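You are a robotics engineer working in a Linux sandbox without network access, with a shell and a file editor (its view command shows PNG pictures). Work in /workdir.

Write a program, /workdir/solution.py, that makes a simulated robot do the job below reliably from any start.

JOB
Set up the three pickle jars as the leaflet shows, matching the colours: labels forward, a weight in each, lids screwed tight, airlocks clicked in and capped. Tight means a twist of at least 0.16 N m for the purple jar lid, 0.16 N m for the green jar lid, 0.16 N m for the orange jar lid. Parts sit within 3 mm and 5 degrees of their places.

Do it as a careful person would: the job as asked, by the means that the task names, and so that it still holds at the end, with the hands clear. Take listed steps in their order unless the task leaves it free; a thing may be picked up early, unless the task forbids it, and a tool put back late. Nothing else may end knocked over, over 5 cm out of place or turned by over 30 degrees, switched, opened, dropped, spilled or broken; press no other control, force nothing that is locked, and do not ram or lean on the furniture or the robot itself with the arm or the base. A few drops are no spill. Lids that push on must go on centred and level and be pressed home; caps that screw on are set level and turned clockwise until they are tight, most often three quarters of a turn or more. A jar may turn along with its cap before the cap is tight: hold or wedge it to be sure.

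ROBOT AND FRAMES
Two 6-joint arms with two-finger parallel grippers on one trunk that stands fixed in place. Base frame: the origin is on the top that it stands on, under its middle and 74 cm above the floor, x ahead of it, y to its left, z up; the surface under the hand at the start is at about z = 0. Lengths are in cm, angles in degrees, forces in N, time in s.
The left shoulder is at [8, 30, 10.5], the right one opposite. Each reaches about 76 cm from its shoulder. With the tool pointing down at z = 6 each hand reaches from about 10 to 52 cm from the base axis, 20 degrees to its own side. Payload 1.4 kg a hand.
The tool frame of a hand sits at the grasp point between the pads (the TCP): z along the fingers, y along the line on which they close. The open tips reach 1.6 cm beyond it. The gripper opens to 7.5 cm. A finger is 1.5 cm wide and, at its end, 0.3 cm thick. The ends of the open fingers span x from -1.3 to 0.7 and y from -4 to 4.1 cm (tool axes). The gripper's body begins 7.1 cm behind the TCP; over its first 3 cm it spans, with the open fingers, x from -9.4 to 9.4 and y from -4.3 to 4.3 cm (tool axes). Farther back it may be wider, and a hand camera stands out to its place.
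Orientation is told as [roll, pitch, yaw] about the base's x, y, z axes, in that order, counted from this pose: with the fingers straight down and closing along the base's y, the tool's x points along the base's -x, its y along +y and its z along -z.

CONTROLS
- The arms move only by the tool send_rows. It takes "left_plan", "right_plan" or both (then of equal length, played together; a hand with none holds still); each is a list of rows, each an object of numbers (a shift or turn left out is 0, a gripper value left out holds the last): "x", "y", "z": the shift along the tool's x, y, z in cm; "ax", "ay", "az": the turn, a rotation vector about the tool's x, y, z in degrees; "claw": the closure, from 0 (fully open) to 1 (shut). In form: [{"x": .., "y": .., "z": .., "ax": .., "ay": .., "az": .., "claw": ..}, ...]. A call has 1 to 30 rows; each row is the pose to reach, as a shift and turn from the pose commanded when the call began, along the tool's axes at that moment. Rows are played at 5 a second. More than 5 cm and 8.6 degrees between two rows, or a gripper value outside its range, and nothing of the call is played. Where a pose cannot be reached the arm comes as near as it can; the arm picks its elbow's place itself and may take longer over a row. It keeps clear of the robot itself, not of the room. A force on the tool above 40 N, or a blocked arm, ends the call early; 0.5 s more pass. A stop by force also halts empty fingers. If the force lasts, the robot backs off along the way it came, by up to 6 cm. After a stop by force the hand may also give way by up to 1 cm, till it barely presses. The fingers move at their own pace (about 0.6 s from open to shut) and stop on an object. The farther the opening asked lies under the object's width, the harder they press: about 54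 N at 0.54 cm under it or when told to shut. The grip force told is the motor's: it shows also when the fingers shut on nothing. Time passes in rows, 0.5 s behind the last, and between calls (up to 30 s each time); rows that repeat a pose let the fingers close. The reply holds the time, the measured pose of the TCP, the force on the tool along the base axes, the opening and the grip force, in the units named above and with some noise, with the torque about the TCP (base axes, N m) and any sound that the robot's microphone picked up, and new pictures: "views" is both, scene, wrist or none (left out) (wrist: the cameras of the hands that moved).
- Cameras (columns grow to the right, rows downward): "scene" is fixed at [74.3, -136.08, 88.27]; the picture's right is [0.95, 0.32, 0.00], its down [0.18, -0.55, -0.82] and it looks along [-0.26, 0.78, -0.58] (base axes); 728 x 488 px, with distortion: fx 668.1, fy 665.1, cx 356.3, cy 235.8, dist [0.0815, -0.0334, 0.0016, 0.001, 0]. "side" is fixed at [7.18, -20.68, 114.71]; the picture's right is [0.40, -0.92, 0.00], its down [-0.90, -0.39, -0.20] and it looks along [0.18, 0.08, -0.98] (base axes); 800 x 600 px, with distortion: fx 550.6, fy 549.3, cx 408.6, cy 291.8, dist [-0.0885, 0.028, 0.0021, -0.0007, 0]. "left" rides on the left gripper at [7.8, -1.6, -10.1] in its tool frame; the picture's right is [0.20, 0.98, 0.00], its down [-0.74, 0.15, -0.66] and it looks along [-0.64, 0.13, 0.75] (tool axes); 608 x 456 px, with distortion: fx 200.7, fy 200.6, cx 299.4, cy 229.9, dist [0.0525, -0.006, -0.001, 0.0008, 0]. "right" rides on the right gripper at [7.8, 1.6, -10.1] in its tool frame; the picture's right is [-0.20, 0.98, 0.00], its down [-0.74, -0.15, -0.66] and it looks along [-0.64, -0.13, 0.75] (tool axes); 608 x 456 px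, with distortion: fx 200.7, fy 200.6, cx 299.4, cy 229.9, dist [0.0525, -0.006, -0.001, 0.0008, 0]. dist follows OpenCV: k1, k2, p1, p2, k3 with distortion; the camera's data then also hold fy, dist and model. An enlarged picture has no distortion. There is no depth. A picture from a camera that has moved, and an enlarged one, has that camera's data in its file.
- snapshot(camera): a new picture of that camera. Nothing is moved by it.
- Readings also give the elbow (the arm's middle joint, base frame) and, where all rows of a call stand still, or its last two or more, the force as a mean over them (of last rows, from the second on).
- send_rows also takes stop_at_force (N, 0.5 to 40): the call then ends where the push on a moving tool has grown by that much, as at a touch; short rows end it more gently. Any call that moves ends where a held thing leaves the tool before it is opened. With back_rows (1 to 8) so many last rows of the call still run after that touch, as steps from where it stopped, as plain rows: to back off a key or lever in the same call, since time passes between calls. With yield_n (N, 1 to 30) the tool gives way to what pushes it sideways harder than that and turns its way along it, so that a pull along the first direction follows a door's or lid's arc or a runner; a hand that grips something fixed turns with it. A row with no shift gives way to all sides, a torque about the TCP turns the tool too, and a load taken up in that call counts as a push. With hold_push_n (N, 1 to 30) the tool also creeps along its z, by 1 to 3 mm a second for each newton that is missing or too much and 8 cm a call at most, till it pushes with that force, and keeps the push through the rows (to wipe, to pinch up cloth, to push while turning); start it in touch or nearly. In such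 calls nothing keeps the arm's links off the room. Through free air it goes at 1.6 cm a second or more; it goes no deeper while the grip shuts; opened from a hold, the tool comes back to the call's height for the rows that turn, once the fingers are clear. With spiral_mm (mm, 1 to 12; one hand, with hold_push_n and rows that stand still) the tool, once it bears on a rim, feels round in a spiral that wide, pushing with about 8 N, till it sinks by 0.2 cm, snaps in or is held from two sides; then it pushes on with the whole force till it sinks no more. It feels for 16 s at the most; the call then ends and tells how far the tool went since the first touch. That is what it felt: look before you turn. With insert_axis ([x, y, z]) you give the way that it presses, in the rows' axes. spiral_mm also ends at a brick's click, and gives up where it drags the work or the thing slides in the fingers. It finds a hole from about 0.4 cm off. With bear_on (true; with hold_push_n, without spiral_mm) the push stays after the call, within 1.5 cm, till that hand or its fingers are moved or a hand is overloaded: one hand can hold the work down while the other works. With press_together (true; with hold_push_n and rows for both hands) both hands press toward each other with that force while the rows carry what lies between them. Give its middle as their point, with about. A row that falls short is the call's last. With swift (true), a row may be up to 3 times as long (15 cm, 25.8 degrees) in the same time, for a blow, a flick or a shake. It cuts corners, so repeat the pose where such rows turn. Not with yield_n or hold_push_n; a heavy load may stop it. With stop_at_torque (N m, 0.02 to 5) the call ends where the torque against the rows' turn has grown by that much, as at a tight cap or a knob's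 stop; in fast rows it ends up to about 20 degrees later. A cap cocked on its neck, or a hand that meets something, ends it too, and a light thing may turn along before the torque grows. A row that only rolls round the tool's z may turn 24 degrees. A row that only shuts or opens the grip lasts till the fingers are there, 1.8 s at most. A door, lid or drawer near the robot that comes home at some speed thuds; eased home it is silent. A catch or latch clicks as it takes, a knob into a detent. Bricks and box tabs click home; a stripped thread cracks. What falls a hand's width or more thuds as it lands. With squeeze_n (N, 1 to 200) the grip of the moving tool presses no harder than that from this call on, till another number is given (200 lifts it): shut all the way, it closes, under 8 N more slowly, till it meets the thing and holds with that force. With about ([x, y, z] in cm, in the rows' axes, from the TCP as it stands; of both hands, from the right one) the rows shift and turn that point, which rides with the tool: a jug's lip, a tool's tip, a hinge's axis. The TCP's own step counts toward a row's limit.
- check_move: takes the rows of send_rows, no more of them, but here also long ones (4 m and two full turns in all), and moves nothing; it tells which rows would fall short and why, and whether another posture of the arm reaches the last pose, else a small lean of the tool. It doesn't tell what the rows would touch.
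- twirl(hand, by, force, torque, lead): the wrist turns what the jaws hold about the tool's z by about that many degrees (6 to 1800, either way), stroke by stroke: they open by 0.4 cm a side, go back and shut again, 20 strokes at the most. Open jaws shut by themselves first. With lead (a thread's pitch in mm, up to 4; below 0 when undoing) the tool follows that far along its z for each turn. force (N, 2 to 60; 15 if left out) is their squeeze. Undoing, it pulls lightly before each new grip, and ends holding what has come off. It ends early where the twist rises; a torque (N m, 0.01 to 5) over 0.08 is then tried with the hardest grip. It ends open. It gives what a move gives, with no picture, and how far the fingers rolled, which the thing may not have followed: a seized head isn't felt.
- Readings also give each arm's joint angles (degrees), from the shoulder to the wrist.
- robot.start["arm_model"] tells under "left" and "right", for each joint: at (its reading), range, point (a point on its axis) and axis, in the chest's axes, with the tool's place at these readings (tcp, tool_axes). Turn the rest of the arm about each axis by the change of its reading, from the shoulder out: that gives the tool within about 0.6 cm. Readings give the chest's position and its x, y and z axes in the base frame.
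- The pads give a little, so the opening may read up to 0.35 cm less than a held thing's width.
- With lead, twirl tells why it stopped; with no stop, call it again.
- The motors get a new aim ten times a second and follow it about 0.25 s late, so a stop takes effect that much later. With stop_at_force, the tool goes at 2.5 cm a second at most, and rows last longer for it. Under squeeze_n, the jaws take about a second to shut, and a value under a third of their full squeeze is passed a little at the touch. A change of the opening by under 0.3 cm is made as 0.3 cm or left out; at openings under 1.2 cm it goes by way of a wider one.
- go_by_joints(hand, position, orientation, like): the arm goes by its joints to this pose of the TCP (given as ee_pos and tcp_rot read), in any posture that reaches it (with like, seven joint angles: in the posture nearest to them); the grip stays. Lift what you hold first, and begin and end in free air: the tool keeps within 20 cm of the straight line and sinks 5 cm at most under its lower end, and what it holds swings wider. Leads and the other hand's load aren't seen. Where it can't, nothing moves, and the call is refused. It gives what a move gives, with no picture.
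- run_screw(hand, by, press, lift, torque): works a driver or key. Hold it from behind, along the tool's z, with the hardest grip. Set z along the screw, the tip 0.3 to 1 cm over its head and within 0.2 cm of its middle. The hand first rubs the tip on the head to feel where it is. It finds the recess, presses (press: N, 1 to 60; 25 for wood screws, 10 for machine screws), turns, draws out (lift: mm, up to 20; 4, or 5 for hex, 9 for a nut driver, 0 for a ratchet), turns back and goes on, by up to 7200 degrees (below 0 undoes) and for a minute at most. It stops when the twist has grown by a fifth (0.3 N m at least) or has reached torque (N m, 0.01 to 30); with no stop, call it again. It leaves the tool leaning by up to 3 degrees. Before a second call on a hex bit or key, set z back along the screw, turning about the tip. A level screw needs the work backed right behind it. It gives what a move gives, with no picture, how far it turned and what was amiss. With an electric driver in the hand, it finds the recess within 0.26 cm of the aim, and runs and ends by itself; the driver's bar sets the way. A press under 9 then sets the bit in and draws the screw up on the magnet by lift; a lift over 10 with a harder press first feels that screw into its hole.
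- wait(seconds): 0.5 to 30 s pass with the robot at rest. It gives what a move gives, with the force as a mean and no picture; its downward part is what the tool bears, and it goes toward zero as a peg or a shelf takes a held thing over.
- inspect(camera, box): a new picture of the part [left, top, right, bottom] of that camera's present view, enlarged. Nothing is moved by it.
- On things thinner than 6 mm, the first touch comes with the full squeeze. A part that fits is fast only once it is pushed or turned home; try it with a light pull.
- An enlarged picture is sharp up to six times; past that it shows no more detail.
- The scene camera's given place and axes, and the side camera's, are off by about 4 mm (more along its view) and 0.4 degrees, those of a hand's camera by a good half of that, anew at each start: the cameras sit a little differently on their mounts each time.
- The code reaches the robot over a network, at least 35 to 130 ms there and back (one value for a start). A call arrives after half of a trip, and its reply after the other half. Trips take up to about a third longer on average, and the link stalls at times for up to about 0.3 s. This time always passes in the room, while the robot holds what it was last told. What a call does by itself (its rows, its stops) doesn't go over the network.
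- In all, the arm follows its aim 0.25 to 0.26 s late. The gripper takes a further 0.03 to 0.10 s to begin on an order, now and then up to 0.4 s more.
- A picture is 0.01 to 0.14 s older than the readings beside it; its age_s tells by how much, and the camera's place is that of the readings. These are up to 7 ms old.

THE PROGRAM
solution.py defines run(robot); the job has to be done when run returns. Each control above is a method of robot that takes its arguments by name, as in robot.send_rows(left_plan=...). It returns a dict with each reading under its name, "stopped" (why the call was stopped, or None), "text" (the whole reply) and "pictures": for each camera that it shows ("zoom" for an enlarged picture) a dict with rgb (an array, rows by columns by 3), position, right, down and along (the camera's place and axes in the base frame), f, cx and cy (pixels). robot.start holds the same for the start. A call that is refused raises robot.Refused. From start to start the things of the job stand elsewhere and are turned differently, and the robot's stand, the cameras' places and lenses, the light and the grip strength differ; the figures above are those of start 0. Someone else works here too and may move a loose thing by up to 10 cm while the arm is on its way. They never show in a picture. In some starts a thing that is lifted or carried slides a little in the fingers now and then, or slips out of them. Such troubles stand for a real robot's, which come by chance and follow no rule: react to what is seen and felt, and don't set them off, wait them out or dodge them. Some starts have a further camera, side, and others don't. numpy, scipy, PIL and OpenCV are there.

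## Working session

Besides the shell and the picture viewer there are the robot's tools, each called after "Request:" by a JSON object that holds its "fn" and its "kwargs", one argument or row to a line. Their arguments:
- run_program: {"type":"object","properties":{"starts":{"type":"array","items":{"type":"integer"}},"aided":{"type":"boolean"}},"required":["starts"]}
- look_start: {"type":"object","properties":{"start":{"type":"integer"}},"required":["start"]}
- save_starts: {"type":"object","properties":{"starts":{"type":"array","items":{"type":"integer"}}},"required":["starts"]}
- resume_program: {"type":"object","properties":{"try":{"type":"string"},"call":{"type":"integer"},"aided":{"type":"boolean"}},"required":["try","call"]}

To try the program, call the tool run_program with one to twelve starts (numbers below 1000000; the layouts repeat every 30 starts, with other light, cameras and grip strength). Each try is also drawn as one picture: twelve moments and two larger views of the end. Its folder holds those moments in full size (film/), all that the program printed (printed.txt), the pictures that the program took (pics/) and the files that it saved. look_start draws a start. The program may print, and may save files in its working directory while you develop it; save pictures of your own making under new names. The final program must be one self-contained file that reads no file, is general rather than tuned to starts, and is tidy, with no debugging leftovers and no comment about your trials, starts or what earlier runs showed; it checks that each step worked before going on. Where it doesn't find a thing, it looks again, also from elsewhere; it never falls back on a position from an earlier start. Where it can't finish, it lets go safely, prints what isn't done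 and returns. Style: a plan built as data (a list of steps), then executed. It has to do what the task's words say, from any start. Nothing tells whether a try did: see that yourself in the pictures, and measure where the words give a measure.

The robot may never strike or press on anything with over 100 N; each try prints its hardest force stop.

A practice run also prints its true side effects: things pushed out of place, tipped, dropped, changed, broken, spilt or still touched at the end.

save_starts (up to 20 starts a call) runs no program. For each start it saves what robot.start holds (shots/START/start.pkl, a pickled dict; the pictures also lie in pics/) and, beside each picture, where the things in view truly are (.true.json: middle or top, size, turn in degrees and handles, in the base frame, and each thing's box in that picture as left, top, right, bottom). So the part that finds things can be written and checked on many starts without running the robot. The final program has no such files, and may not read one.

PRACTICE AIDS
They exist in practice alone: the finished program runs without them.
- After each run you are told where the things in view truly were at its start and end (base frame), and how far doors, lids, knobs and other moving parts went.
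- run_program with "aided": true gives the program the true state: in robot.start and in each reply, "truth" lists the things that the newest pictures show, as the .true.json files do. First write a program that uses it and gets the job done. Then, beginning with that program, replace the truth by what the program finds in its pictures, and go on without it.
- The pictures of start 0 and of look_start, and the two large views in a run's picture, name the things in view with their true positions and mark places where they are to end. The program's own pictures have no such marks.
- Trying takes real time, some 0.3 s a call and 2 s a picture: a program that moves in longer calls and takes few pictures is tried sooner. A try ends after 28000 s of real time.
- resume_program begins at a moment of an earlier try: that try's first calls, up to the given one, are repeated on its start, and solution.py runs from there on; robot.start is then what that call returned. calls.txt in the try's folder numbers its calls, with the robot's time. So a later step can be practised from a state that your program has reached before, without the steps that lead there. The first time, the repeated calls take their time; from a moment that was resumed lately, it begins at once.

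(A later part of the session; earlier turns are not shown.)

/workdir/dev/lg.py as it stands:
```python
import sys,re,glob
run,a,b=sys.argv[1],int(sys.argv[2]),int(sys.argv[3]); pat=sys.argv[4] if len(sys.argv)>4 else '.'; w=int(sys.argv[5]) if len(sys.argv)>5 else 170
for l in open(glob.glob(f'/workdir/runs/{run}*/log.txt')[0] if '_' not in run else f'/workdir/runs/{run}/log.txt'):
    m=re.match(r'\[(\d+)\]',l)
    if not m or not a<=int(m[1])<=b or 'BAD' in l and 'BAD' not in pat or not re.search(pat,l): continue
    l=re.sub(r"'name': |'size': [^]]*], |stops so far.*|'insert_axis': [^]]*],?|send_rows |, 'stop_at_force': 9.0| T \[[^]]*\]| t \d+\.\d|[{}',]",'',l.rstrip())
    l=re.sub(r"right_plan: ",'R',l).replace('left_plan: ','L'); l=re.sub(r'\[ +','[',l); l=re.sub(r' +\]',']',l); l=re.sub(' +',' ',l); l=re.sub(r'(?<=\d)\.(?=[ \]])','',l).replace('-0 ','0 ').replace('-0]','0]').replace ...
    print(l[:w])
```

Request:
{"fn": "run_program", "kwargs": {
  "starts": [66,70,73,75,77,81],
  "aided": true
}}

```text
start 66: the program ran to its end; ended at 247 s after 185 calls; force stops 0; side effects: none; picture: runs/036_start66/film.png
truly, at the start (base frame, cm): jar of cabbage middle [30.0, -30.3, 4.7], turned 152.0 degrees; pickle weight middle [53.8, -9.2, 1.2], turned 142.0 degrees; airlock cap middle [40.8, -31.6, 0.8], turned 66.0 degrees; jar of beans middle [4.0, -9.4, 4.7], turned -150.0 degrees; pickle weight middle [38.8, -47.4, 1.2], turned 82.0 degrees; airlock cap middle [48.8, -45.7, 0.8], turned -129.0 degrees; jar of carrots middle [37.6, 22.9, 4.7], turned -30.0 degrees; pickle weight middle [80.3, -37.9, 1.2], turned 125.0 degrees; airlock cap middle [55.4, -20.7, 0.8], turned -87.0 degrees; purple jar lid middle [39.3, 0.1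, 1.2], turned 151.0 degrees; purple airlock middle [60.6, -58.2, 1.5], turned -122.0 degrees; green jar lid middle [18.6, 20.9, 1.2], turned -70.0 degrees; green airlock middle [59.3, -43.0, 1.5], turned -32.0 degrees; orange jar lid middle [29.4, 4.3, 1.2], turned -2.0 degrees; orange airlock middle [62.9, -16.8, 1.5], turned 151.0 degrees; airlock stand middle [65.8, -33.9, 0.9], turned -45.0 degrees
truly, at the end (base frame, cm): jar of cabbage middle [30.0, -30.3, 4.7], turned 152.0 degrees; pickle weight middle [53.8, -9.2, 1.2], turned 142.0 degrees; airlock cap middle [40.8, -31.6, 0.8], turned 66.0 degrees; jar of beans middle [4.0, -9.4, 4.7], turned -150.0 degrees; pickle weight middle [38.8, -47.4, 1.2], turned 82.0 degrees; airlock cap middle [48.8, -45.7, 0.8], turned -129.0 degrees; jar of carrots middle [37.6, 22.9, 4.7], turned -30.0 degrees; pickle weight middle [80.2, -37.9, 1.2], turned 124.0 degrees; airlock cap middle [55.4, -20.7, 0.8], turned -87.0 degrees; purple jar lid middle [39.3, 0.1, 1.2], turned 151.0 degrees; purple airlock middle [23.9, -16.2, 1.5], turned 31.0 degrees; green jar lid middle [18.6, 20.9, 1.2], turned -70.0 degrees; green airlock middle [59.3, -43.0, 1.5], turned -32.0 degrees; orange jar lid middle [29.4, 4.3, 1.2], turned -2.0 degrees; orange airlock middle [62.9, -16.8, 1.5], turned 151.0 degrees; airlock stand middle [61.6, -31.6, 0.9], turned -48.0 degrees
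Stopped, because the weight is out of reach. Not done:
- bring the parts within reach
- put the airlock stand back
- stand the orange jar in its pocket, label forward
- stand the green jar in its pocket, label forward
- stand the purple jar in its pocket, label forward
- put a weight in the orange jar
- put a weight in the green jar
- put a weight in the purple jar
- screw the orange lid on
- screw the green lid on
- screw the purple lid on
- click the orange airlock in
- click the green airlock in
- click the purple airlock in
- cap the orange airlock
- cap the green airlock
- cap the purple airlock
- see that the airlock stand is at its place
- take the hands away
The job is not finished.
calls | 185 | t | 246.9 | cpu 100 | MB | 486 | 113: the weight is no longer where it was | 132: BAD stand 1.9 | 143: the weight is no longer where it was | 150: BAD stand 4.8 | 154: BAD stand 4.8 | 159: BAD stand 2.5 | 163: BAD stand 2.5 | 167: BAD stand 2.5 | 171: BAD stand 2.5 | 175: BAD stand 2.5 | 179: BAD stand 2.5

start 70: the program ran to its end; ended at 2103 s after 1423 calls; force stops 0; side effects: pj airlock carrots on the floor; picture: runs/036_start70/film.png
truly, at the start (base frame, cm): jar of cabbage middle [7.2, -12.0, 4.7], turned 133.0 degrees; pickle weight middle [68.7, -50.2, 1.2], turned -141.0 degrees; airlock cap middle [31.5, -22.0, 0.8], turned 4.0 degrees; jar of beans middle [17.1, -2.4, 4.7], turned 67.0 degrees; pickle weight middle [45.7, -54.3, 1.2], turned -77.0 degrees; airlock cap middle [68.0, -27.6, 0.8], turned 47.0 degrees; jar of carrots middle [19.8, -18.7, 4.7], turned -179.0 degrees; pickle weight middle [64.7, -44.1, 1.2], turned 90.0 degrees; airlock cap middle [59.1, -19.2, 0.8], turned 171.0 degrees; purple jar lid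 middle [48.1, -6.3, 1.2], turned -50.0 degrees; purple airlock middle [41.2, -43.7, 1.5], turned -143.0 degrees; green jar lid middle [29.0, 2.9, 1.2], turned -10.0 degrees; green airlock middle [54.9, -29.5, 1.5], turned -54.0 degrees; orange jar lid middle [33.0, 16.7, 1.2], turned -74.0 degrees; orange airlock middle [59.0, -38.2, 1.5], turned 111.0 degrees; airlock stand middle [65.8, -33.9, 0.9], turned -45.0 degrees
truly, at the end (base frame, cm): jar of cabbage middle [33.3, -9.2, 5.5], turned -44.0 degrees; pickle weight middle [33.3, -9.1, 8.4], turned -85.0 degrees; airlock cap middle [31.5, -22.0, 0.8], turned 4.0 degrees; jar of beans middle [40.3, -16.3, 5.5], turned -45.0 degrees; pickle weight middle [47.1, -23.3, 8.4], turned -42.0 degrees; airlock cap middle [68.0, -27.6, 0.8], turned 47.0 degrees; jar of carrots middle [47.3, -23.3, 5.5], turned -45.0 degrees; pickle weight middle [40.4, -16.2, 8.4], turned 125.0 degrees; airlock cap middle [59.1, -19.2, 0.8], turned 171.0 degrees; purple jar lid middle [33.3, -9.2, 10.0], turned -4.0 degrees; purple airlock middle [41.2, -43.7, 1.5], turned -143.0 degrees; green jar lid middle [40.3, -16.3, 10.0], turned -35.0 degrees; green airlock middle [54.9, -29.5, 1.5], turned -54.0 degrees; orange jar lid middle [47.3, -23.3, 10.0], turned -128.0 degrees; airlock stand middle [65.8, -33.9, 0.9], turned -45.0 degrees
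Stopped, because not found: orange airlock. Not done:
- click the orange airlock in
- click the green airlock in
- click the purple airlock in
- cap the orange airlock
- cap the green airlock
- cap the purple airlock
- see that the airlock stand is at its place
- take the hands away
The job is not finished.
calls | 1423 | t | 2102.9 | cpu 538 | MB | 488 | 765: the orange airlock is no longer where it was

start 73: the program ran to its end; ended at 540 s after 494 calls; force stops 0; side effects: none; picture: runs/036_start73/film.png
truly, at the start (base frame, cm): jar of cabbage middle [15.9, 3.7, 4.7], turned -156.0 degrees; pickle weight middle [71.2, -13.6, 1.2], turned 107.0 degrees; airlock cap middle [60.9, -43.5, 0.8], turned -119.0 degrees; jar of beans middle [13.4, 16.9, 4.7], turned 67.0 degrees; airlock cap middle [39.6, -41.0, 0.8], turned 69.0 degrees; jar of carrots middle [3.6, -10.4, 4.7], turned -162.0 degrees; pickle weight middle [45.5, -34.9, 1.2], turned -150.0 degrees; airlock cap middle [32.7, -26.9, 0.8], turned -53.0 degrees; purple jar lid middle [22.8, 12.1, 1.2], turned -137.0 degrees; purple airlock middle [61.9, -17.5, 1.5], turned 0.0 degrees; green jar lid middle [-1.2, 14.8, 1.2], turned -92.0 degrees; green airlock middle [37.3, -31.0, 1.5], turned 134.0 degrees; orange jar lid middle [34.2, 7.9, 1.2], turned 169.0 degrees; orange airlock middle [47.7, -9.1, 1.5], turned -35.0 degrees; leaflet middle [50.2, 22.7, 13.3], turned -34.0 degrees; airlock stand middle [58.7, -26.9, 0.9], turned -45.0 degrees
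truly, at the end (base frame, cm): jar of cabbage middle [15.9, 3.7, 4.7], turned -156.0 degrees; pickle weight middle [71.2, -13.6, 1.2], turned 107.0 degrees; airlock cap middle [60.9, -43.5, 0.8], turned -119.0 degrees; jar of beans middle [13.4, 16.9, 4.7], turned 67.0 degrees; airlock cap middle [39.6, -41.0, 0.8], turned 69.0 degrees; jar of carrots middle [3.6, -10.4, 4.7], turned -162.0 degrees; pickle weight middle [45.5, -34.9, 1.2], turned -150.0 degrees; airlock cap middle [32.7, -26.9, 0.8], turned -53.0 degrees; purple jar lid middle [22.8, 12.1, 1.2], turned -137.0 degrees; purple airlock middle [61.9, -17.5, 1.5], turned 0.0 degrees; green jar lid middle [-1.2, 14.8, 1.2], turned -92.0 degrees; green airlock middle [37.3, -31.0, 1.5], turned 134.0 degrees; orange jar lid middle [34.2, 7.9, 1.2], turned 169.0 degrees; orange airlock middle [47.7, -9.1, 1.5], turned -35.0 degrees; leaflet middle [50.2, 22.7, 13.3], turned -34.0 degrees; airlock stand middle [58.7, -26.9, 0.9], turned -45.0 degrees
Stopped, because the cap is no longer where it was. Not done:
- stand the orange jar in its pocket, label forward
- stand the purple jar in its pocket, label forward
- stand the green jar in its pocket, label forward
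- put a weight in the orange jar
- put a weight in the purple jar
- put a weight in the green jar
- screw the orange lid on
- screw the purple lid on
- screw the green lid on
- click the orange airlock in
- click the purple airlock in
- click the green airlock in
- cap the orange airlock
- cap the purple airlock
- cap the green airlock
- see that the airlock stand is at its place
- take the hands away
The job is not finished.
calls | 494 | t | 540.4 | cpu 347 | MB | 474 | 246: BAD weight 1.8 | 251: the cap is no longer where it was | 274: BAD weight 1.8 | 277: the weight is no longer where it was | 325: BAD weight 1.8 | 325: BAD weight 37.2 | 368: BAD weight 1.8 | 368: BAD weight 37.2 | 387: BAD weight 1.8 | 387: BAD weight 37.2 | 406: BAD weight 1.8 | 406: BAD weight 37.2 | 425: BAD weight 1.8 | 425: BAD weight 37.2

start 75: the program ran to its end; ended at 1547 s after 954 calls; force stops 0; side effects: none; picture: runs/036_start75/film.png
truly, at the start (base frame, cm): jar of cabbage middle [28.2, 3.2, 4.7], turned -115.0 degrees; pickle weight middle [63.2, -40.5, 1.2], turned -179.0 degrees; airlock cap middle [34.3, -23.7, 0.8], turned -119.0 degrees; jar of beans middle [15.0, 1.3, 4.7], turned 111.0 degrees; pickle weight middle [23.5, -31.2, 1.2], turned -174.0 degrees; airlock cap middle [55.2, -33.0, 0.8], turned 113.0 degrees; jar of carrots middle [20.2, -14.3, 4.7], turned 8.0 degrees; pickle weight middle [58.2, -57.2, 1.2], turned -104.0 degrees; airlock cap middle [66.0, -24.5, 0.8], turned 141.0 degrees; purple jar lid middle [34.1, 21.1, 1.2], turned -19.0 degrees; purple airlock middle [59.7, -15.4, 1.5], turned -164.0 degrees; green jar lid middle [26.0, 25.7, 1.2], turned 146.0 degrees; green airlock middle [73.3, -27.6, 1.5],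 turned 27.0 degrees; orange jar lid middle [51.4, -10.0, 1.2], turned -42.0 degrees; orange airlock middle [39.5, -31.4, 1.5], turned 160.0 degrees; airlock stand middle [65.8, -33.9, 0.9], turned -45.0 degrees
truly, at the end (base frame, cm): jar of cabbage middle [33.2, -9.2, 5.5], turned -45.0 degrees; pickle weight middle [47.3, -23.5, 8.4], turned -154.0 degrees; airlock cap middle [33.3, -9.2, 16.5], turned -123.0 degrees; jar of beans middle [40.3, -16.3, 5.5], turned -45.0 degrees; pickle weight middle [33.3, -9.3, 8.4], turned 162.0 degrees; airlock cap middle [40.4, -16.2, 16.5], turned 139.0 degrees; jar of carrots middle [47.3, -23.3, 5.5], turned -46.0 degrees; pickle weight middle [40.4, -16.2, 8.4], turned -49.0 degrees; airlock cap middle [47.3, -23.4, 16.5], turned -163.0 degrees; purple jar lid middle [33.2, -9.2, 10.0], turned -34.0 degrees; purple airlock middle [33.2, -9.2, 13.7], turned 149.0 degrees; green jar lid middle [40.4, -16.3, 10.0], turned 81.0 degrees; green airlock middle [40.4, -16.3, 13.7], turned 142.0 degrees; orange jar lid middle [47.3, -23.3, 10.0], turned -37.0 degrees; orange airlock middle [47.3, -23.3, 13.7], turned -105.0 degrees; airlock stand middle [65.6, -34.0, 0.9], turned -44.0 degrees
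The three jars are set up.
calls | 954 | t | 1546.5 | cpu 238 | MB | 483

start 77: the program ran to its end; ended at 1534 s after 965 calls; force stops 0; side effects: none; picture: runs/036_start77/film.png
truly, at the start (base frame, cm): jar of cabbage middle [19.5, -4.7, 4.7], turned 5.0 degrees; pickle weight middle [69.8, -51.3, 1.2], turned 20.0 degrees; airlock cap middle [50.0, -5.6, 0.8], turned -134.0 degrees; jar of beans middle [34.3, 25.0, 4.7], turned 143.0 degrees; pickle weight middle [38.9, -28.9, 1.2], turned 37.0 degrees; airlock cap middle [45.1, -38.4, 0.8], turned 88.0 degrees; jar of carrots middle [18.1, -22.5, 4.7], turned -162.0 degrees; pickle weight middle [43.0, -52.5, 1.2], turned 27.0 degrees; airlock cap middle [56.2, -53.0, 0.8], turned 19.0 degrees; purple jar lid middle [42.1, 0.1, 1.2], turned 78.0 degrees; purple airlock middle [55.7, -10.7, 1.5], turned 147.0 degrees; green jar lid middle [22.6, 20.2, 1.2], turned 143.0 degrees; green airlock middle [68.7, -21.9, 1.5], turned 112.0 degrees; orange jar lid middle [23.3, 6.6, 1.2], turned -154.0 degrees; orange airlock middle [71.5, -31.4, 1.5], turned 144.0 degrees; airlock stand middle [65.8, -33.9, 0.9], turned -45.0 degrees
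truly, at the end (base frame, cm): jar of cabbage middle [33.2, -9.2, 5.5], turned -46.0 degrees; pickle weight middle [33.4, -9.2, 8.4], turned 73.0 degrees; airlock cap middle [40.2, -16.2, 16.5], turned -109.0 degrees; jar of beans middle [40.3, -16.3, 5.5], turned -46.0 degrees; pickle weight middle [40.1, -16.3, 8.4], turned 51.0 degrees; airlock cap middle [47.3, -23.3, 16.5], turned 102.0 degrees; jar of carrots middle [47.3, -23.3, 5.5], turned -45.0 degrees; pickle weight middle [47.4, -23.3, 8.4], turned 61.0 degrees; airlock cap middle [33.3, -9.1, 16.5], turned 83.0 degrees; purple jar lid middle [33.2, -9.2, 10.0], turned 91.0 degrees; purple airlock middle [33.2, -9.2, 13.7], turned 155.0 degrees; green jar lid middle [40.3, -16.3, 10.0], turned 87.0 degrees; green airlock middle [40.3, -16.3, 13.7], turned 152.0 degrees; orange jar lid middle [47.3, -23.3, 10.0], turned 149.0 degrees; orange airlock middle [47.3, -23.3, 13.7], turned -165.0 degrees; airlock stand middle [65.8, -33.9, 0.9], turned -45.0 degrees
The three jars are set up.
calls | 965 | t | 1534.1 | cpu 217 | MB | 485

start 81: the program ran to its end; ended at 1408 s after 921 calls; force stops 0; side effects: none; picture: runs/036_start81/film.png
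truly, at the start (base frame, cm): jar of cabbage middle [22.5, 7.9, 4.7], turned -55.0 degrees; pickle weight middle [53.7, -51.7, 1.2], turned 11.0 degrees; airlock cap middle [67.8, -27.9, 0.8], turned 121.0 degrees; jar of beans middle [20.4, -11.7, 4.7], turned 139.0 degrees; pickle weight middle [61.6, -19.1, 1.2], turned 35.0 degrees; airlock cap middle [26.3, -33.2, 0.8], turned -25.0 degrees; jar of carrots middle [43.7, -8.5, 4.7], turned -148.0 degrees; pickle weight middle [55.0, -23.9, 1.2], turned 17.0 degrees; airlock cap middle [58.0, -66.9, 0.8], turned 11.0 degrees; purple jar lid middle [32.8, 0.6, 1.2], turned 167.0 degrees; purple airlock middle [51.5, -40.1, 1.5], turned -77.0 degrees; green jar lid middle [38.9, 14.9, 1.2], turned 147.0 degrees; green airlock middle [63.9, -58.6, 1.5], turned 2.0 degrees; orange jar lid middle [22.3, -23.9, 1.2], turned -167.0 degrees; orange airlock middle [40.6, -38.5, 1.5], turned 155.0 degrees
truly, at the end (base frame, cm): jar of cabbage middle [33.2, -16.3, 5.5], turned -45.0 degrees; pickle weight middle [47.3, -30.1, 8.4], turned 14.0 degrees; airlock cap middle [40.2, -23.4, 16.5], turned 133.0 degrees; jar of beans middle [40.2, -23.3, 5.5], turned -45.0 degrees; pickle weight middle [40.2, -23.3, 8.4], turned 30.0 degrees; airlock cap middle [47.4, -30.4, 16.5], turned 27.0 degrees; jar of carrots middle [47.4, -30.4, 5.5], turned -43.0 degrees; airlock cap middle [33.2, -16.3, 16.5], turned 78.0 degrees; purple jar lid middle [33.2, -16.3, 10.0], turned 140.0 degrees; purple airlock middle [33.2, -16.3, 13.7], turned 46.0 degrees; green jar lid middle [40.2, -23.3, 10.0], turned 101.0 degrees; green airlock middle [40.2, -23.3, 13.7], turned -124.0 degrees; orange jar lid middle [47.4, -30.4, 10.0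], turned -129.0 degrees; orange airlock middle [47.4, -30.4, 13.7], turned 28.0 degrees; airlock stand middle [65.8, -41.0, 0.9], turned -45.0 degrees
The three jars are set up.
calls | 921 | t | 1408.3 | cpu 226 | MB | 485
```

```bash
cd /workdir/dev; python lg.py 036_start66 85 185 . 220 | head -130
```

```text
[85] R8 pos [60.2 -58.0 3.0] F [-2.1 0.7 -1.2] w 7.5 0.2
[86] R2 pos [60.25 -57.94 2.56] F [4.8 -1.7 -0.3] w 7.5 0.1
[87] R1 pos [60.17 -57.91 2.36] F [3.0 -1.2 0.5] w 7.5 0.1
[88] R5 squeeze_n: 40 pos [60.14 -57.9 2.33] F [2.5 -1.58 -0.01] w 6.65 33.5
[89] R3 pos [60.18 -57.97 5.38] F [0.9 -0.2 -0.7] w 6.65 33.4
[90] held purple airlock ok q 0.43 vis 0.97 moved [0 -0.1 -0.1 0 -0.7 17.7] at [60.98 -58.41 4.6] lean 89.1 err [0.28 -0.11 0] tilt 90 yaw 109.0 -124 right
[90] == put_down right arr(1 4 4)
[91] R30 pos [25.34 -16.12 8.61] F [1.7 0.4 0.9] w 6.65 33.5
[92] R3 pos [23.59 -16.3 5.49] F [0.0 0.3 0.2] w 6.65 33.2
[93] held purple airlock ok q 0.50 vis 0.97 moved [0 0.1 0 0 0.3 -1.9] at [23.79 -16.11 4.55] lean 90.1 err [0.09 0.09 -0.05] tilt 91 yaw 29.0 -60 right
[94] R5 pos [23.76 -16.26 3.14] F [0.3 0.0 1.2] w 6.65 33.6
[95] R6 hold_push_n: 2 pos [23.75 -16.25 2.84] F [0.21 0.01 0.97] w 6.65 33.5
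[96] R3 squeeze_n: 1 pos [23.79 -16.25 2.75] F [0.13 0.06 0.3] w 6.71 5.7
[97] R2 pos [23.78 -16.24 2.75] F [-0.18 -0.02 0.05] w 7.5 0.1
[98] R5 pos [23.71 -16.28 7.23] F [0.5 0.9 -2.0] w 7.5 0.1
[99] ~ purple airlock [23.7 -16.2 4.6] -> [23.9 -16.2 1.5] yaw 29.0 31.0 tilt 90
[99] m purple airlock ok q 0.53 vis 1.00 moved [-0.1 0.1 0.1 0.7 1 -0.6] at [23.97 -16.14 1.47] lean 89.0 err [0.07 0.06 -0.03] tilt 90 yaw 31.0 -59 right
[101] == get_at weight@[80.6 -37.64 1] arr(540 4 4) arr(540 1)
[101] == drag weight@[80.6 -37.64 1] Drag(right cost 18.0 gain [-2.97 1.44 0] tilt 62)
[102] R2 squeeze_n: 40 pos [23.72 -16.27 7.24] F [-0.04 -0.08 -0.21] w 0.0 10.5
[103] R30 pos [79.62 -36.57 7.08] F [0.5 0.3 1.2] w 0.0 11.2
[104] R1 pos [79.64 -36.88 6.79] F [2.7 0.0 -0.2] w 0.0 10.3
[105] m weight ok q 0.77 vis 1.00 moved [0 -0.5 0 0 0 0] at [80.58 -38.15 1.24] lean 0.0 err [0.28 -0.25 0.04] tilt 0 yaw 125.0 0 right
[106] R6 pos [79.5 -37.32 4.33] F [-4.5 1.3 0.4] w 0.0 11.3
[107] R1 pos [79.29 -37.36 3.7] F [-4.7 0.9 -0.2] w 0.0 10.5
[108] R1 pos [79.3 -37.38 3.76] F [1.2 -0.2 -0.6] w 0.0 11.0
[109] R6 hold_push_n: 2 pos [79.57 -37.34 3.22] F [-2.42 0.51 1.24] w 0.0 10.4
[110] R14 hold_push_n: 2 pos [76.54 -35.92 2.49] F [4.6 -1.5 5.1] w 0.0 10.0
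[111] R4 pos [75.93 -35.82 4.29] F [-0.4 0.7 -2.2] w 0.0 10.3
[112] R3 pos [76.54 -35.82 6.31] F [-0.3 0.0 -1.3] w 0.0 11.2
[113] ~ airlock stand [65.8 -33.9 0.9] -> [64.1 -33.2 0.9] yaw -45.0 -47.0 tilt 0
[113] m weight NO q 0.12 vis 1.00 moved [-0.2 -0.3 -0.2 0 0 0] at [77.38 -37.01 1.03] lean 0.0 err [-2.92 0.89 -0.17] tilt 0 yaw 125.0 0 right
[113] == lose weight@[77.61 -36.71 1]
[113] !! lose the weight is no longer where it was
[113] !! drag the weight is no longer where it was
[113] !! get_at the weight is no longer where it was
[113] !! lay_out the weight is no longer where it was
[113] == recover
[114] wait seconds: 0.5 pos [76.55 -35.82 6.35] F [0.23 -0.27 -1.04] w 0.0 10.4
[115] wait seconds: 0.5 pos [76.54 -35.81 6.39] F [0.08 0.05 -1.04] w 0.0 10.6
[116] R2 pos [76.53 -35.88 6.51] F [1.76 -0.23 -0.84] w 1.6 0.0
[117] R4 pos [76.59 -35.75 12.45] F [-0.1 0.0 -0.7] w 1.6 0.1
[117] == search
[119] identify weight NO q 0.41 vis 0.42 [0.42 0.39] moved [0 0 0 1.7 1.8 0.2] at [60.27 37.13 1.24] lean 125.2 err [6.47 46.33 0.04] tilt 0 yaw 142.0 120 merit -1.00
[119] identify cap NO q 0.42 vis 0.36 [0.41 0.42 0] moved [0.2 -0.1 0 0 0 0] at [61.01 37.26 0.8] lean 0.0 err [5.61 57.96 0] tilt 0 yaw -87.0 0 merit -1.00
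[120] identify weight NO q 0.41 vis 0.31 [0.41 0] moved [-0.8 -0.3 -1 -1.3 -1 0.3] at [59.83 35.73 1.24] lean 128.0 err [6.03 44.93 0.04] tilt 0 yaw 142.0 -90 merit -1.00
[120] identify cap NO q 0.00 vis 0.00 [0 0 0] moved [0 0 0 0 0 0] at [57.6 30.6 0.8] lean 0.0 err [2.2 51.3 0] tilt 0 yaw -87.0 0 merit -1.00
[121] identify weight ok q 0.90 vis 0.48 [0.95 0.76] moved [0.2 0 0.2 1.9 -2.8 -0.6] at [80.74 -37.52 1.23] lean 129.8 err [0.44 0.38 0.03] tilt 0 yaw 125.0 31 merit 0.09
[122] identify weight NO q 0.26 vis 0.20 [0.26 0] moved [-0.2 -0.4 -0.2 -0.4 -0.1 0.2] at [57.6 29.71 1.23] lean 127.1 err [3.8 38.91 0.03] tilt 0 yaw 142.0 -120 merit -1.00
[122] identify cap NO q 0.41 vis 0.26 [0.39 0.45 0] moved [0 -0.9 0 0 0 0] at [54 22.13 0.79] lean 0.0 err [-1.4 42.83 -0.01] tilt 0 yaw -87.0 0 merit -1.00
[123] identify weight NO q 0.39 vis 0.17 [0.39 0] moved [-0.2 -0.4 -0.3 -2.1 -0.3 0.5] at [52.03 17.47 1.23] lean 127.3 err [-1.77 26.67 0.03] tilt 0 yaw 142.0 -106 merit -1.00
[123] identify cap NO q 0.46 vis 0.23 [0.42 0.5 0] moved [-0.1 -1.2 0 0 0 0] at [51.07 15.79 0.79] lean 0.0 err [-4.33 36.49 -0.01] tilt 0 yaw -87.0 0 merit -1.00
[124] identify weight ok q 0.45 vis 0.73 [0.47 0.43] moved [-0.2 0.3 -0.2 4.8 0.5 -0.3] at [47.7 9.98 1.24] lean 126.3 err [-6.1 19.18 0.04] tilt 0 yaw 142.0 -179 merit -0.02
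[124] identify cap NO q 0.39 vis 0.46 [0.42 0.35 0] moved [1.3 0 0 0 0 0] at [49.27 9.76 0.8] lean 0.0 err [-6.13 30.46 0] tilt 0 yaw -87.0 0 merit -0.02
[125] identify weight ok q 0.34 vis 0.60 [0.32 0.37] moved [0.2 -1.2 0.2 2.2 -0.9 -0.6] at [2.32 -35.79 1.23] lean 127.9 err [-36.48 11.61 0.03] tilt 0 yaw 82.0 -104 merit -0.11
[125] identify cap NO q 0.40 vis 0.38 [0.51 0.26 0] moved [0.4 0.1 0 0 0 0] at [0.79 -33.29 0.8] lean 0.0 err [-40.01 -1.69 0] tilt 0 yaw 66.0 0 merit -0.11
[126] identify weight ok q 0.29 vis 1.00 [0.31 0.25] moved [0 0 0.1 -3.5 7.5 0.4] at [8.2 -42.47 1.26] lean 119.5 err [-30.6 4.93 0.06] tilt 0 yaw 82.0 -120 merit -0.19
[126] identify cap NO q 0.22 vis 1.00 [0.26 0.17 0] moved [-0.7 0 0 0 0 0] at [9.69 -42.21 0.8] lean 0.0 err [-31.11 -10.61 0] tilt 0 yaw 66.0 0 merit -0.19
[127] identify weight ok q 0.35 vis 1.00 [0.5 0] moved [-0.2 0.8 -0.1 -7.5 7.4 1.3] at [30.34 -7.56 2.06] lean 119.4 err [-23.46 1.64 0.86] tilt 0 yaw 142.0 -32 merit -0.28
[127] identify cap NO q 0.07 vis 1.00 [0.12 0 0] moved [-1.1 0.8 0 0 0 0] at [32.23 -8.43 1.6] lean 0.0 err [-8.57 23.17 0.8] tilt 0 yaw 66.0 0 merit -0.28
[128] identify weight ok q 0.00 vis 1.00 [0 0] moved [0 0 0 0 0 0] at [39.92 -15.75 2.03] lean 0.0 err [-13.88 -6.55 0.83] tilt 0 yaw 142.0 0 merit -0.42
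[128] identify cap NO q 0.00 vis 1.00 [0 0 0] moved [0 0 0 0 0 0] at [39.92 -15.75 1.6] lean 0.0 err [-0.88 15.85 0.8] tilt 0 yaw 66.0 0 merit -0.42
[129] identify weight NO q 0.21 vis 0.35 [0.21 0] moved [0.1 0.2 0.1 -1.7 0.1 0.2] at [49.63 -21.44 2.03] lean 126.9 err [-4.17 -12.24 0.83] tilt 0 yaw 142.0 -120 merit -1.00
[131] identify weight ok q 0.32 vis 1.00 [0.41 0.1] moved [0.1 -0.2 0.1 3 -0.9 -0.8] at [21.27 -64.34 1.23] lean 127.9 err [-17.53 -16.94 0.03] tilt 0 yaw 82.0 166 merit -0.25
[131] identify cap NO q 0.25 vis 1.00 [0.34 0.12 0] moved [-0.4 0.4 0 0 0 0] at [21.21 -63.85 0.8] lean 0.0 err [-27.59 -18.15 0] tilt 0 yaw -129.0 0 merit -0.25
[132] identify weight ok q 0.68 vis 1.00 [0.61 0.86] moved [0.1 -0.7 0 0 0 0] at [80.51 -37.68 1.2] lean 0.0 err [0.21 0.22 0] tilt 0 yaw 125.0 0 merit 0.35
[132] == set_upright
[132] == lay_out
[134] == get_at weight@[80.51 -37.68 1] arr(540 4 4) arr(540 1)
[134] == drag weight@[80.51 -37.68 1] Drag(right cost 21.1 gain [-2.67 1.93 0] tilt 66)
[135] R2 squeeze_n: 40 pos [76.64 -35.76 12.69] F [-0.82 0.36 -0.63] w 0.0 32.1
[136] R4 pos [79.5 -36.43 6.84] F [-6.7 -0.8 0.2] w 0.0 32.8
[137] m weight ok q 0.73 vis 1.00 moved [0.1 -0.2 0 0 0 0] at [80.6 -37.85 1.19] lean 0.0 err [0.3 0.05 -0.01] tilt 0 yaw 125.0 0 right
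[138] R6 pos [79.54 -36.82 4.06] F [-2.7 -0.2 0.9] w 0.0 32.2
[139] R6 hold_push_n: 2 pos [79.74 -36.89 3.07] F [-1.9 0.4 2.12] w 0.0 32.0
[140] R14 hold_push_n: 2 pos [76.78 -34.91 2.9] F [5.3 -1.7 5.0] w 0.0 32.6
[141] R5 pos [76.35 -34.69 4.86] F [0.5 0.2 -1.4] w 0.0 32.6
[142] R3 pos [76.8 -34.9 7.0] F [5.4 0.1 -1.4] w 0.0 32.2
[143] ~ pickle weight [80.3 -37.9 1.2] -> [80.2 -37.9 1.2] yaw 125.0 124.0 tilt 0
[143] ~ airlock stand [64.1 -33.2 0.9] -> [61.6 -31.6 0.9] yaw -47.0 -48.0 tilt 0
[143] m weight NO q 0.17 vis 1.00 moved [1.4 -3.2 -0.1 0 0 0] at [79.37 -39.16 1.15] lean 0.0 err [-0.83 -1.26 -0.05] tilt 0 yaw 124.0 0 right
[143] == lose weight@[77.93 -35.91 1]
[143] !! lose the weight is no longer where it was
[143] !! drag the weight is no longer where it was
[143] !! get_at the weight is no longer where it was
[143] !! lay_out the weight is no longer where it was
[143] == recover
[144] wait seconds: 0.5 pos [76.79 -34.87 6.97] F [3.91 0.04 -0.47] w 0.0 32.0
[145] wait seconds: 0.5 pos [76.79 -34.87 6.98] F [3.6 0.07 -0.6] w 0.0 32.6
[146] R2 pos [76.86 -34.8 7.11] F [-0.29 -0.1 -0.88] w 1.6 0.1
[147] R4 pos [76.63 -34.83 12.39] F [-3.2 -1.0 -1.3] w 1.6 0.0
[147] == search
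[149] identify weight NO q 0.60 vis 0.24 [0.6 0] moved [-0.3 -0.3 -0.3 -2.2 1.3 0.5] at [61.17 37.47 1.24] lean 125.7 err [7.37 46.67 0.04] tilt 0 yaw 142.0 -121 merit -1.00
[149] identify cap NO q 0.42 vis 0.35 [0.41 0.43 0] moved [0.2 -0.1 0 0 0 0] at [61.02 37.29 0.8] lean 0.0 err [5.62 57.99 0] tilt 0 yaw -87.0 0 merit -1.00
[150] identify weight ok q 0.80 vis 0.79 [0.9 0.63] moved [0.2 -0.1 0.2 3.1 -1.2 0] at [80.69 -37.49 1.23] lean 128.2 err [0.49 0.41 0.03] tilt 0 yaw 124.0 30 merit 0.26
[150] == set_upright
[152] == get_at weight@[80.54 -37.59 1.52] arr(624 4 4) arr(624 1)
[152] !! get_at the weight is out of reach
[152] !! set_upright the weight is out of reach
[152] == recover
[153] wait seconds: 0.5 pos [76.68 -34.83 12.58] F [-0.26 -0.02 -0.77] w 1.6 0.0
[154] wait seconds: 0.5 pos [76.69 -34.83 12.59] F [-0.35 -0.02 -0.64] w 1.6 0.1
[154] == search
[154] == set_upright
[157] m stand ok q 0.60 vis 0.44 moved [2 1.4 0 0 0 -3] at [63.43 -33.37 0.9] lean 0.0 err [1.83 -1.77 0] tilt 0 yaw -48.0 132 side
[157] == get_at weight@[80.54 -37.59 1.52] arr(624 4 4) arr(624 1)
[157] !! get_at the weight is out of reach
[157] !! set_upright the weight is out of reach
[157] == recover
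[158] wait seconds: 0.5 pos [76.69 -34.83 12.63] F [-0.18 0.01 -0.73] w 1.6 0.0
[159] wait seconds: 0.5 pos [76.69 -34.83 12.65] F [0.1 0.01 -0.56] w 1.6 0.1
[159] == search
[159] == set_upright
[161] == get_at weight@[80.54 -37.59 1.52] arr(624 4 4) arr(624 1)
[161] !! get_at the weight is out of reach
[161] !! set_upright the weight is out of reach
[161] == recover
[162] wait seconds: 0.5 pos [76.69 -34.83 12.67] F [0.17 0.1 -0.41] w 1.6 0.1
[163] wait seconds: 0.5 pos [76.69 -34.83 12.68] F [0.3 0.09 -0.5] w 1.6 0.1
[163] == search
[163] == set_upright
[165] == get_at weight@[80.54 -37.59 1.52] arr(624 4 4) arr(624 1)
[165] !! get_at the weight is out of reach
[165] !! set_upright the weight is out of reach
[165] == recover
[166] wait seconds: 0.5 pos [76.69 -34.83 12.69] F [0.1 0.05 -0.36] w 1.6 0.0
[167] wait seconds: 0.5 pos [76.69 -34.83 12.7] F [0.15 0.18 -0.58] w 1.6 0.0
[167] == search
[167] == set_upright
[169] == get_at weight@[80.54 -37.59 1.52] arr(624 4 4) arr(624 1)
```

View /workdir/runs/036_start66/film.png

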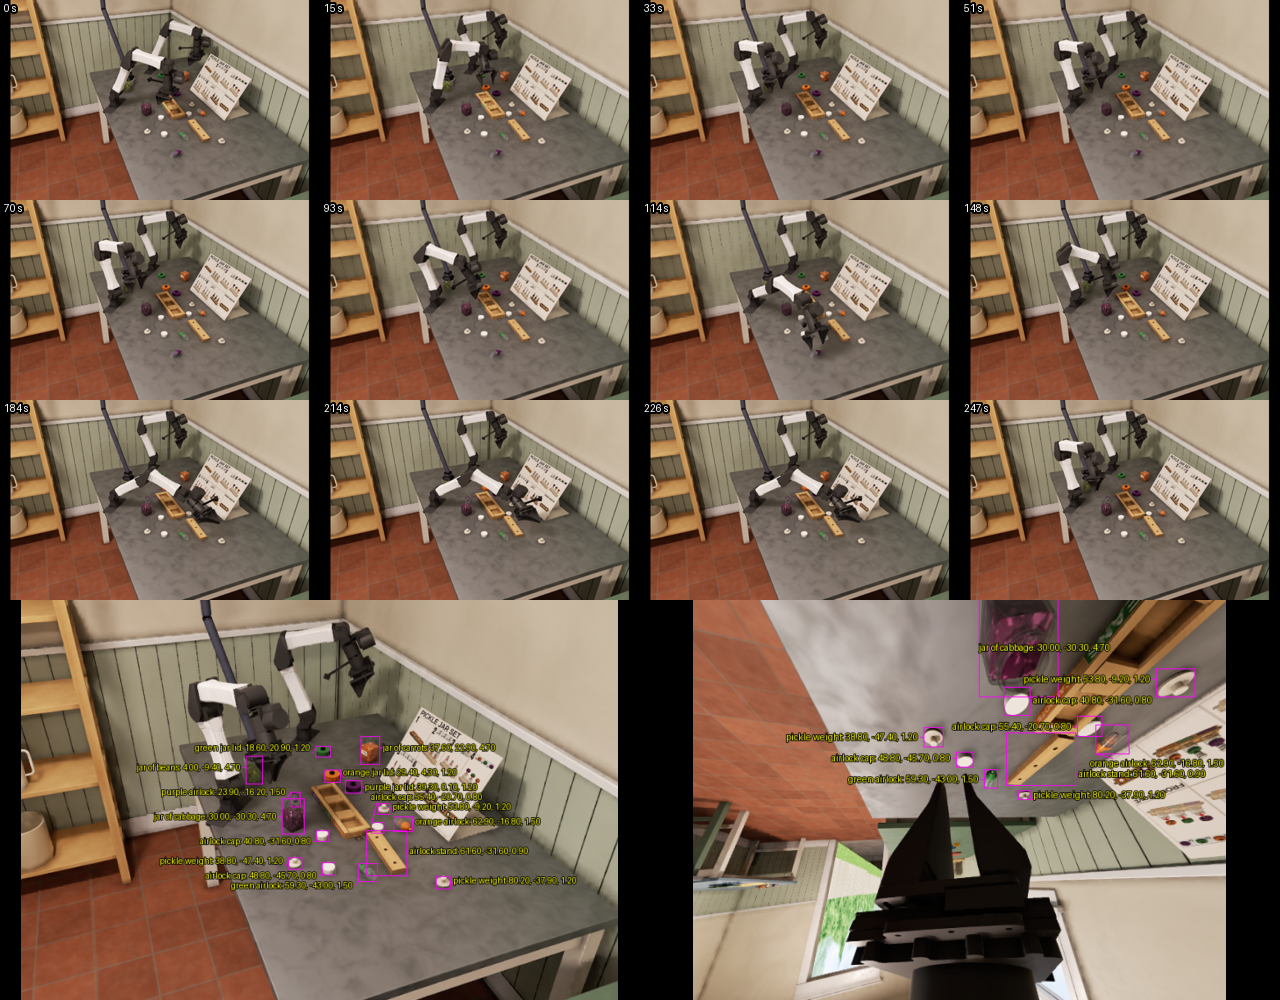

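```bash
cd /workdir/dev; grep -n "orange airlock\|!!" ../runs/036_start70/log.txt | cut -c1-200 | head -30; python lg.py 036_start70 745 775 . 200 | head -60
```

```text
32:[39]   identify orange airlock NO q 0.27 vis 1.00 [0.   0.03 0.49 0.09 0.1  0.45] moved [-0.1 -0.2  0.4 -1.5  1.7 -0.4] at [ 17.82 -19.42   1.48] lean 88.3 err [-41.18  18.78  -0.02] tilt 90 yaw 11
35:[40]   identify orange airlock NO q 0.36 vis 1.00 [0.   0.   0.27 0.   0.2  0.52] moved [-0.6 -0.2 -0.   0.   3.  -3.9] at [ 48.52 -24.99   4.14] lean 3.0 err [-10.48  13.21   2.64] tilt 90 yaw 111
38:[41]   identify orange airlock NO q 0.25 vis 1.00 [0.   0.   0.24 0.   0.08 0.36] moved [ 0.7  0.6 -0.   1.5 -2.  -0. ] at [ 41.   -14.89   4.15] lean 177.5 err [-18.    23.31   2.65] tilt 90 yaw 1
41:[42]   identify orange airlock NO q 0.27 vis 1.00 [0.   0.75 0.32 0.   0.1  0.35] moved [-0.1 -0.1  0.2 -0.5 -4.8  0.6] at [33.93 -7.78  3.95] lean 29.8 err [-25.07  30.42   2.45] tilt 90 yaw 111.0
66:[60]   identify orange airlock ok q 0.60 vis 1.00 [0.84 0.83 0.88 0.17 0.31 0.7 ] moved [ 0.   0.1  0.3  6.   0.7 -2. ] at [ 59.27 -38.42   1.54] lean 89.4 err [ 0.27 -0.22  0.04] tilt 90 yaw 111.0
159:[139]   measure orange airlock ok q 0.61 vis 1.00  moved [-0.   0.   0.2 -0.3 -0.2  0.8] at [ 59.26 -38.23   1.52] lean 89.6 err [ 0.26 -0.03  0.02] tilt 90 yaw 111.0 111 side
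194:[170]   measure orange airlock ok q 0.62 vis 1.00  moved [-0.   0.  -0.  -0.  -0.   0.5] at [ 59.26 -38.23   1.52] lean 89.6 err [ 0.26 -0.03  0.02] tilt 90 yaw 111.0 111 side
228:[203]   measure orange airlock ok q 0.62 vis 1.00  moved [-0.  -0.  -0.  -0.1 -0.   0.3] at [ 59.26 -38.23   1.52] lean 89.6 err [ 0.26 -0.03  0.02] tilt 90 yaw 111.0 111 side
268:[239]   measure orange airlock ok q 0.61 vis 1.00  moved [-0.   0.   0.   0.1  0.1  0.2] at [ 59.26 -38.22   1.52] lean 89.6 err [ 0.26 -0.02  0.02] tilt 90 yaw 111.0 111 side
307:[274]   measure orange airlock ok q 0.61 vis 1.00  moved [-0.   0.  -0.  -0.  -0.1  0.1] at [ 59.26 -38.23   1.52] lean 89.6 err [ 0.26 -0.03  0.02] tilt 90 yaw 111.0 111 side
350:[313]   measure orange airlock ok q 0.62 vis 1.00  moved [-0.  0.  0.  0.  0.  0.] at [ 59.26 -38.23   1.52] lean 89.6 err [ 0.26 -0.03  0.02] tilt 90 yaw 111.0 111 side
449:[403]   measure orange airlock ok q 0.61 vis 1.00  moved [-0. -0. -0. -0. -0. -0.] at [ 59.26 -38.23   1.52] lean 89.7 err [ 0.26 -0.03  0.02] tilt 90 yaw 111.0 111 side
547:[492]   measure orange airlock ok q 0.62 vis 1.00  moved [-0.  0.  0.  0.  0.  0.] at [ 59.26 -38.23   1.52] lean 89.6 err [ 0.26 -0.03  0.02] tilt 90 yaw 111.0 111 side
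644:[579]   measure orange airlock ok q 0.61 vis 1.00  moved [-0.   0.   0.   0.   0.1  0.1] at [ 59.26 -38.23   1.52] lean 89.6 err [ 0.26 -0.03  0.02] tilt 90 yaw 111.0 111 side
743:[670] == pick orange airlock@[ 59.26 -38.23   1.54] Move(right cost 4.9 final to [ 47.45 -23.4   11.7 ] tilts [15.75 75.  ])
747:[674]   measure orange airlock ok q 0.53 vis 1.00  moved [-0.2 -0.   0.2  0.5  0.4  1.7] at [ 59.16 -38.03   1.35] lean 89.3 err [ 0.16  0.17 -0.15] tilt 90 yaw 111.0 111 right
749:[676]   measure orange airlock ok q 0.51 vis 1.00  moved [-0.2  0.   0.  -0.  -0.1 -3.7] at [ 59.17 -38.     1.38] lean 89.4 err [ 0.17  0.2  -0.12] tilt 90 yaw 111.0 111 right
755:[682]   measure_held orange airlock ok q 0.33 vis 0.76  moved [ 0.   0.1  0.  -0.2 -1.2  0. ] at [ 59.43 -37.95   4.04] lean 90.4 err [ 0.13  0.05 -0.06] tilt 90 yaw 21.0 111 right
758:[685]   measure_held orange airlock ok q 0.42 vis 0.76  moved [-0.1  0.   0.1  0.2  0.3 -0. ] at [ 47.53 -23.39  16.71] lean 0.5 err [0.13 0.01 0.01] tilt 1 yaw -149.0 147 right
765:[692]   measure_held orange airlock ok q 0.43 vis 0.76  moved [ 0.  -0.  -0.   0.1  0.   0. ] at [ 47.41 -23.4   15.07] lean 0.1 err [ 0.11 -0.2  -0.03] tilt 0 yaw -149.0 3 right
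771:[698]   measure_held orange airlock ok q 0.42 vis 0.76  moved [ 0.  -0.   0.   0.1 -0.  -0. ] at [ 48.04 -23.38  14.94] lean 0.1 err [ 0.14 -0.08 -0.06] tilt 0 yaw -149.0 142 right
781:[707] SINK orange airlock False [0.24 0.09 0.68]
787:[710]   measure_held orange airlock ok q 0.36 vis 0.76  moved [ 0. -0.  0.  0. -0. -0.] at [ 47.35 -23.43  13.91] lean 3.6 err [ 0.15 -0.03 -0.09] tilt 4 yaw -149.0 6 right
795:[715]   measure_held orange airlock ok q 0.42 vis 0.76  moved [ 0.  -0.   0.   0.1  0.   0.1] at [ 47.71 -23.38  14.88] lean 0.3 err [ 0.11 -0.08 -0.02] tilt 0 yaw -149.0 98 right
801:[721]   measure_held orange airlock ok q 0.42 vis 0.76  moved [ 0.  -0.   0.   0.  -0.1  0. ] at [ 47.81 -23.24  14.99] lean 0.1 err [ 0.11 -0.04 -0.01] tilt 0 yaw -149.0 115 right
812:[731] SINK orange airlock False [0.28 0.07 0.67]
818:[734]   measure_held orange airlock ok q 0.38 vis 0.76  moved [ 0.  -0.  -0.  -0.1 -0.2  0.2] at [ 47.21 -23.28  14.13] lean 3.6 err [ 0.11  0.02 -0.07] tilt 4 yaw -149.0 8 right
827:[740]   measure_held orange airlock ok q 0.43 vis 0.76  moved [ 0.  -0.   0.1  0.1  0.4  0.1] at [ 47.62 -23.07  14.96] lean 0.5 err [ 0.12  0.03 -0.04] tilt 0 yaw -149.0 -176 right
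832:[745]   measure_held orange airlock ok q 0.43 vis 0.76  moved [ 0.1 -0.   0.   0.   0.1 -0. ] at [ 48.24 -23.18  14.79] lean 0.1 err [ 0.14 -0.18 -0.01] tilt 0 yaw -149.0 124 right
842:[754] SINK orange airlock True [ 0.22 -0.02  0.37]
[745] held orange airlock ok q 0.43 vis 0.76 moved [0.1 0 0 0 0.1 0] at [48.24 -23.18 14.79] lean 0.1 err [0.14 -0.18 -0.01] tilt 0 yaw -149.0 124 right
[746] R1 pos [47.62 -23.25 15.12] F [-1.3 0.1 0.2] w 2.9 37.0
[747] R1 pos [47.56 -23.23 14.96] F [0.2 1.1 0.7] w 2.9 36.8
[748] R2 pos [47.74 -23.14 14.78] F [1.3 0.0 2.4] w 2.9 36.6
[749] R2 pos [47.92 -23.13 14.74] F [-4.2 -0.4 3.1] w 2.9 36.5
[750] R2 pos [47.71 -23.17 14.27] F [2.2 0.0 1.4] w 2.9 36.5
[751] R1 pos [47.71 -23.16 14.27] F [1.6 0.5 1.7] w 2.9 36.6
[752] R1 pos [47.72 -23.19 14.22] F [1.1 0.4 1.7] w 2.9 36.5
[753] R1 pos [47.71 -23.2 14.21] F [3.5 0.0 3.3] w 2.9 36.5
[754] R1 pos [47.73 -23.26 14.19] F [2.0 0.6 2.9] w 2.9 37.2
[754] SINK orange airlock True [0.22 -0.02 0.37]
[755] R3 squeeze_n: 1 pos [47.63 -23.28 14.08] F [1.24 0.46 3.39] w 2.96 5.0
[756] R2 pos [46.69 -23.5 12.33] F [-0.16 0.26 1.27] w 4.56 0.1 heard: thud
[757] R5 pos [46.69 -23.31 16.5] F [0.0 -0.9 -1.7] w 4.56 0.0 heard: thud thud thud thud
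[758] R1 pos [46.62 -23.54 16.91] F [2.1 0.9 1.1] w 4.56 0.1
[759] ~ pickle weight [47.2 -23.3 8.4] -> [47.1 -23.3 8.4] yaw -42.0 -42.0 tilt 0
[759] ~ orange airlock [48.1 -23.0 14.8] -> [42.7 -77.4 -72.5] yaw -149.0 -47.0 tilt 90
[759] m orange airlock NO q 0.11 vis 1.00 moved [0.2 0.4 0 -0.3 0 0] at [47.86 -23.27 13.76] lean 0.3 err [5.16 54.13 86.26] tilt 90 yaw -47.0 46 right
[760] R20 pos [43.58 -24.19 20.29] F [2.7 -0.3 1.6] w 4.56 0.1
[761] ~ orange airlock [42.7 -77.4 -72.5] -> [43.3 -78.1 -72.5] yaw -47.0 -47.0 tilt 90
[761] m orange airlock NO q 0.06 vis 1.00 moved [0.4 0 0.1 -2.2 -0.8 -0.4] at [47.84 -23.56 13.88] lean 2.3 err [4.54 54.54 86.38] tilt 90 yaw -47.0 65 right
[762] R7 pos [44.59 -25.95 20.39] F [-3.0 0.3 -2.9] w 4.56 0.0
[763] m orange airlock NO q 0.11 vis 0.98 moved [-0.9 0.2 0 0.4 1.6 0.8] at [47.04 -22.67 13.85] lean 1.7 err [3.74 55.43 86.35] tilt 90 yaw -47.0 -59 right
[764] R14 pos [43.85 -22.16 20.45] F [-0.1 -0.3 0.0] w 4.56 0.0
[765] m orange airlock NO q 0.08 vis 1.00 moved [0.2 0.1 0.2 -0.6 0.5 0] at [47.71 -23.48 13.97] lean 0.8 err [4.41 54.62 86.47] tilt 90 yaw -47.0 5 right
[765] == lose orange airlock@[47.45 -23.4 13.8]
[765] !! lose the orange airlock is no longer where it was
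[765] !! put_in the orange airlock is no longer where it was
[765] !! click_airlock the orange airlock is no longer where it was
[765] == recover
[766] wait seconds: 0.5 pos [43.85 -22.15 20.44] F [-0.44 -0.43 -0.32] w 4.56 0.0
[767] wait seconds: 0.5 pos [43.85 -22.14 20.45] F [-0.58 -0.56 -0.42] w 4.56 0.1
[767] == search
[769] identify orange airlock ok q 0.13 vis 1.00 [0 0 0.19 0 0.09 0.24] moved [-0.1 -0.4 -0.3 -0.2 1.2 0.4] at [41.93 -77.88 1.48] lean 88.8 err [-1.37 0.22 73.98] tilt 90 yaw -47.0 135 merit -0.26
[770] identify orange airlock ok q 0.07 vis 1.00 [0 0.22 0.02 0.32 0 0] moved [0 0.1 0.1 0.3 -0.1 0] at [37.17 -72.12 1.48] lean 90.1 err [-6.13 5.98 73.98] tilt 90 yaw -47.0 135 merit -0.38
[772] identify orange jar ok q 0.35 vis 0.91 [0.04 0.09 0.19 0.33 0 0 0.25] moved [1 1.2 0 0 0 -1.5] at [50.62 -29.07 4.72] lean 0.0 err [3.32 -5.77 -0.78] tilt 0 yaw -45.0 43 merit -0.14
[772] identify orange airlock NO q 0.20 vis 0.92 [0 0.25 0.33 0 0.14 0.26] moved [0.3 -1.4 -0.2 0.4 -5.6 0.2] at [48.86 -29.87 1.49] lean 95.6 err [5.56 48.23 73.99] tilt 90 yaw -47.0 -45 merit -0.14
[773] identify orange jar ok q 0.37 vis 0.92 [0.47 0.35 0.14 0 0 0 0] moved [-0.1 -0.6 0 0 0 -3.4] at [-0.81 -39.51 4.69] lean 0.0 err [-48.11 -16.21 -0.81] tilt 0 yaw -45.0 42 merit 0.09
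[773] identify orange lid NO q 0.12 vis 1.00 [0.23 0.05 0 0] moved [0.2 -0.6 0 0 0 0] at [-4.6 -35.6 1.2] lean 0.0 err [-51.9 -12.3 -8.8] tilt 0 yaw -128.0 0 merit 0.09
[773] identify orange airlock NO q 0.17 vis 1.00 [0.27 0.16 0.14 0 0.03 0.29] moved [0 0.2 -1.1 1.1 -0.3 0] at [-3.25 -34.71 1.49] lean 90.3 err [-46.55 43.39 73.99] tilt 90 yaw -47.0 -44 merit 0.09
[774] identify orange jar NO q 0.31 vis 0.35 [0.31 0.46 0.06 0 0 0 0] moved [-0.7 -0.6 0 0 0 -14.6] at [34.2 -74.33 4.71] lean 0.0 err [-13.1 -51.03 -0.79] tilt 0 yaw -45.0 45 merit -0.36
[774] identify orange lid NO q 0.10 vis 0.42 [0.2 0.04 0 0] moved [-0.1 -0.4 0 0 0 0] at [33.85 -73.83 1.2] lean 0.0 err [-13.45 -50.53 -8.8] tilt 0 yaw -128.0 0 merit -0.36
[774] identify orange airlock ok q 0.11 vis 0.90 [0 0 0.02 0 0.01 0.25] moved [-0.1 -0.1 0 0.3 1.5 -0.4] at [33.56 -71.06 1.48] lean 88.5 err [-9.74 7.04 73.98] tilt 90 yaw -47.0 135 merit -0.36
```

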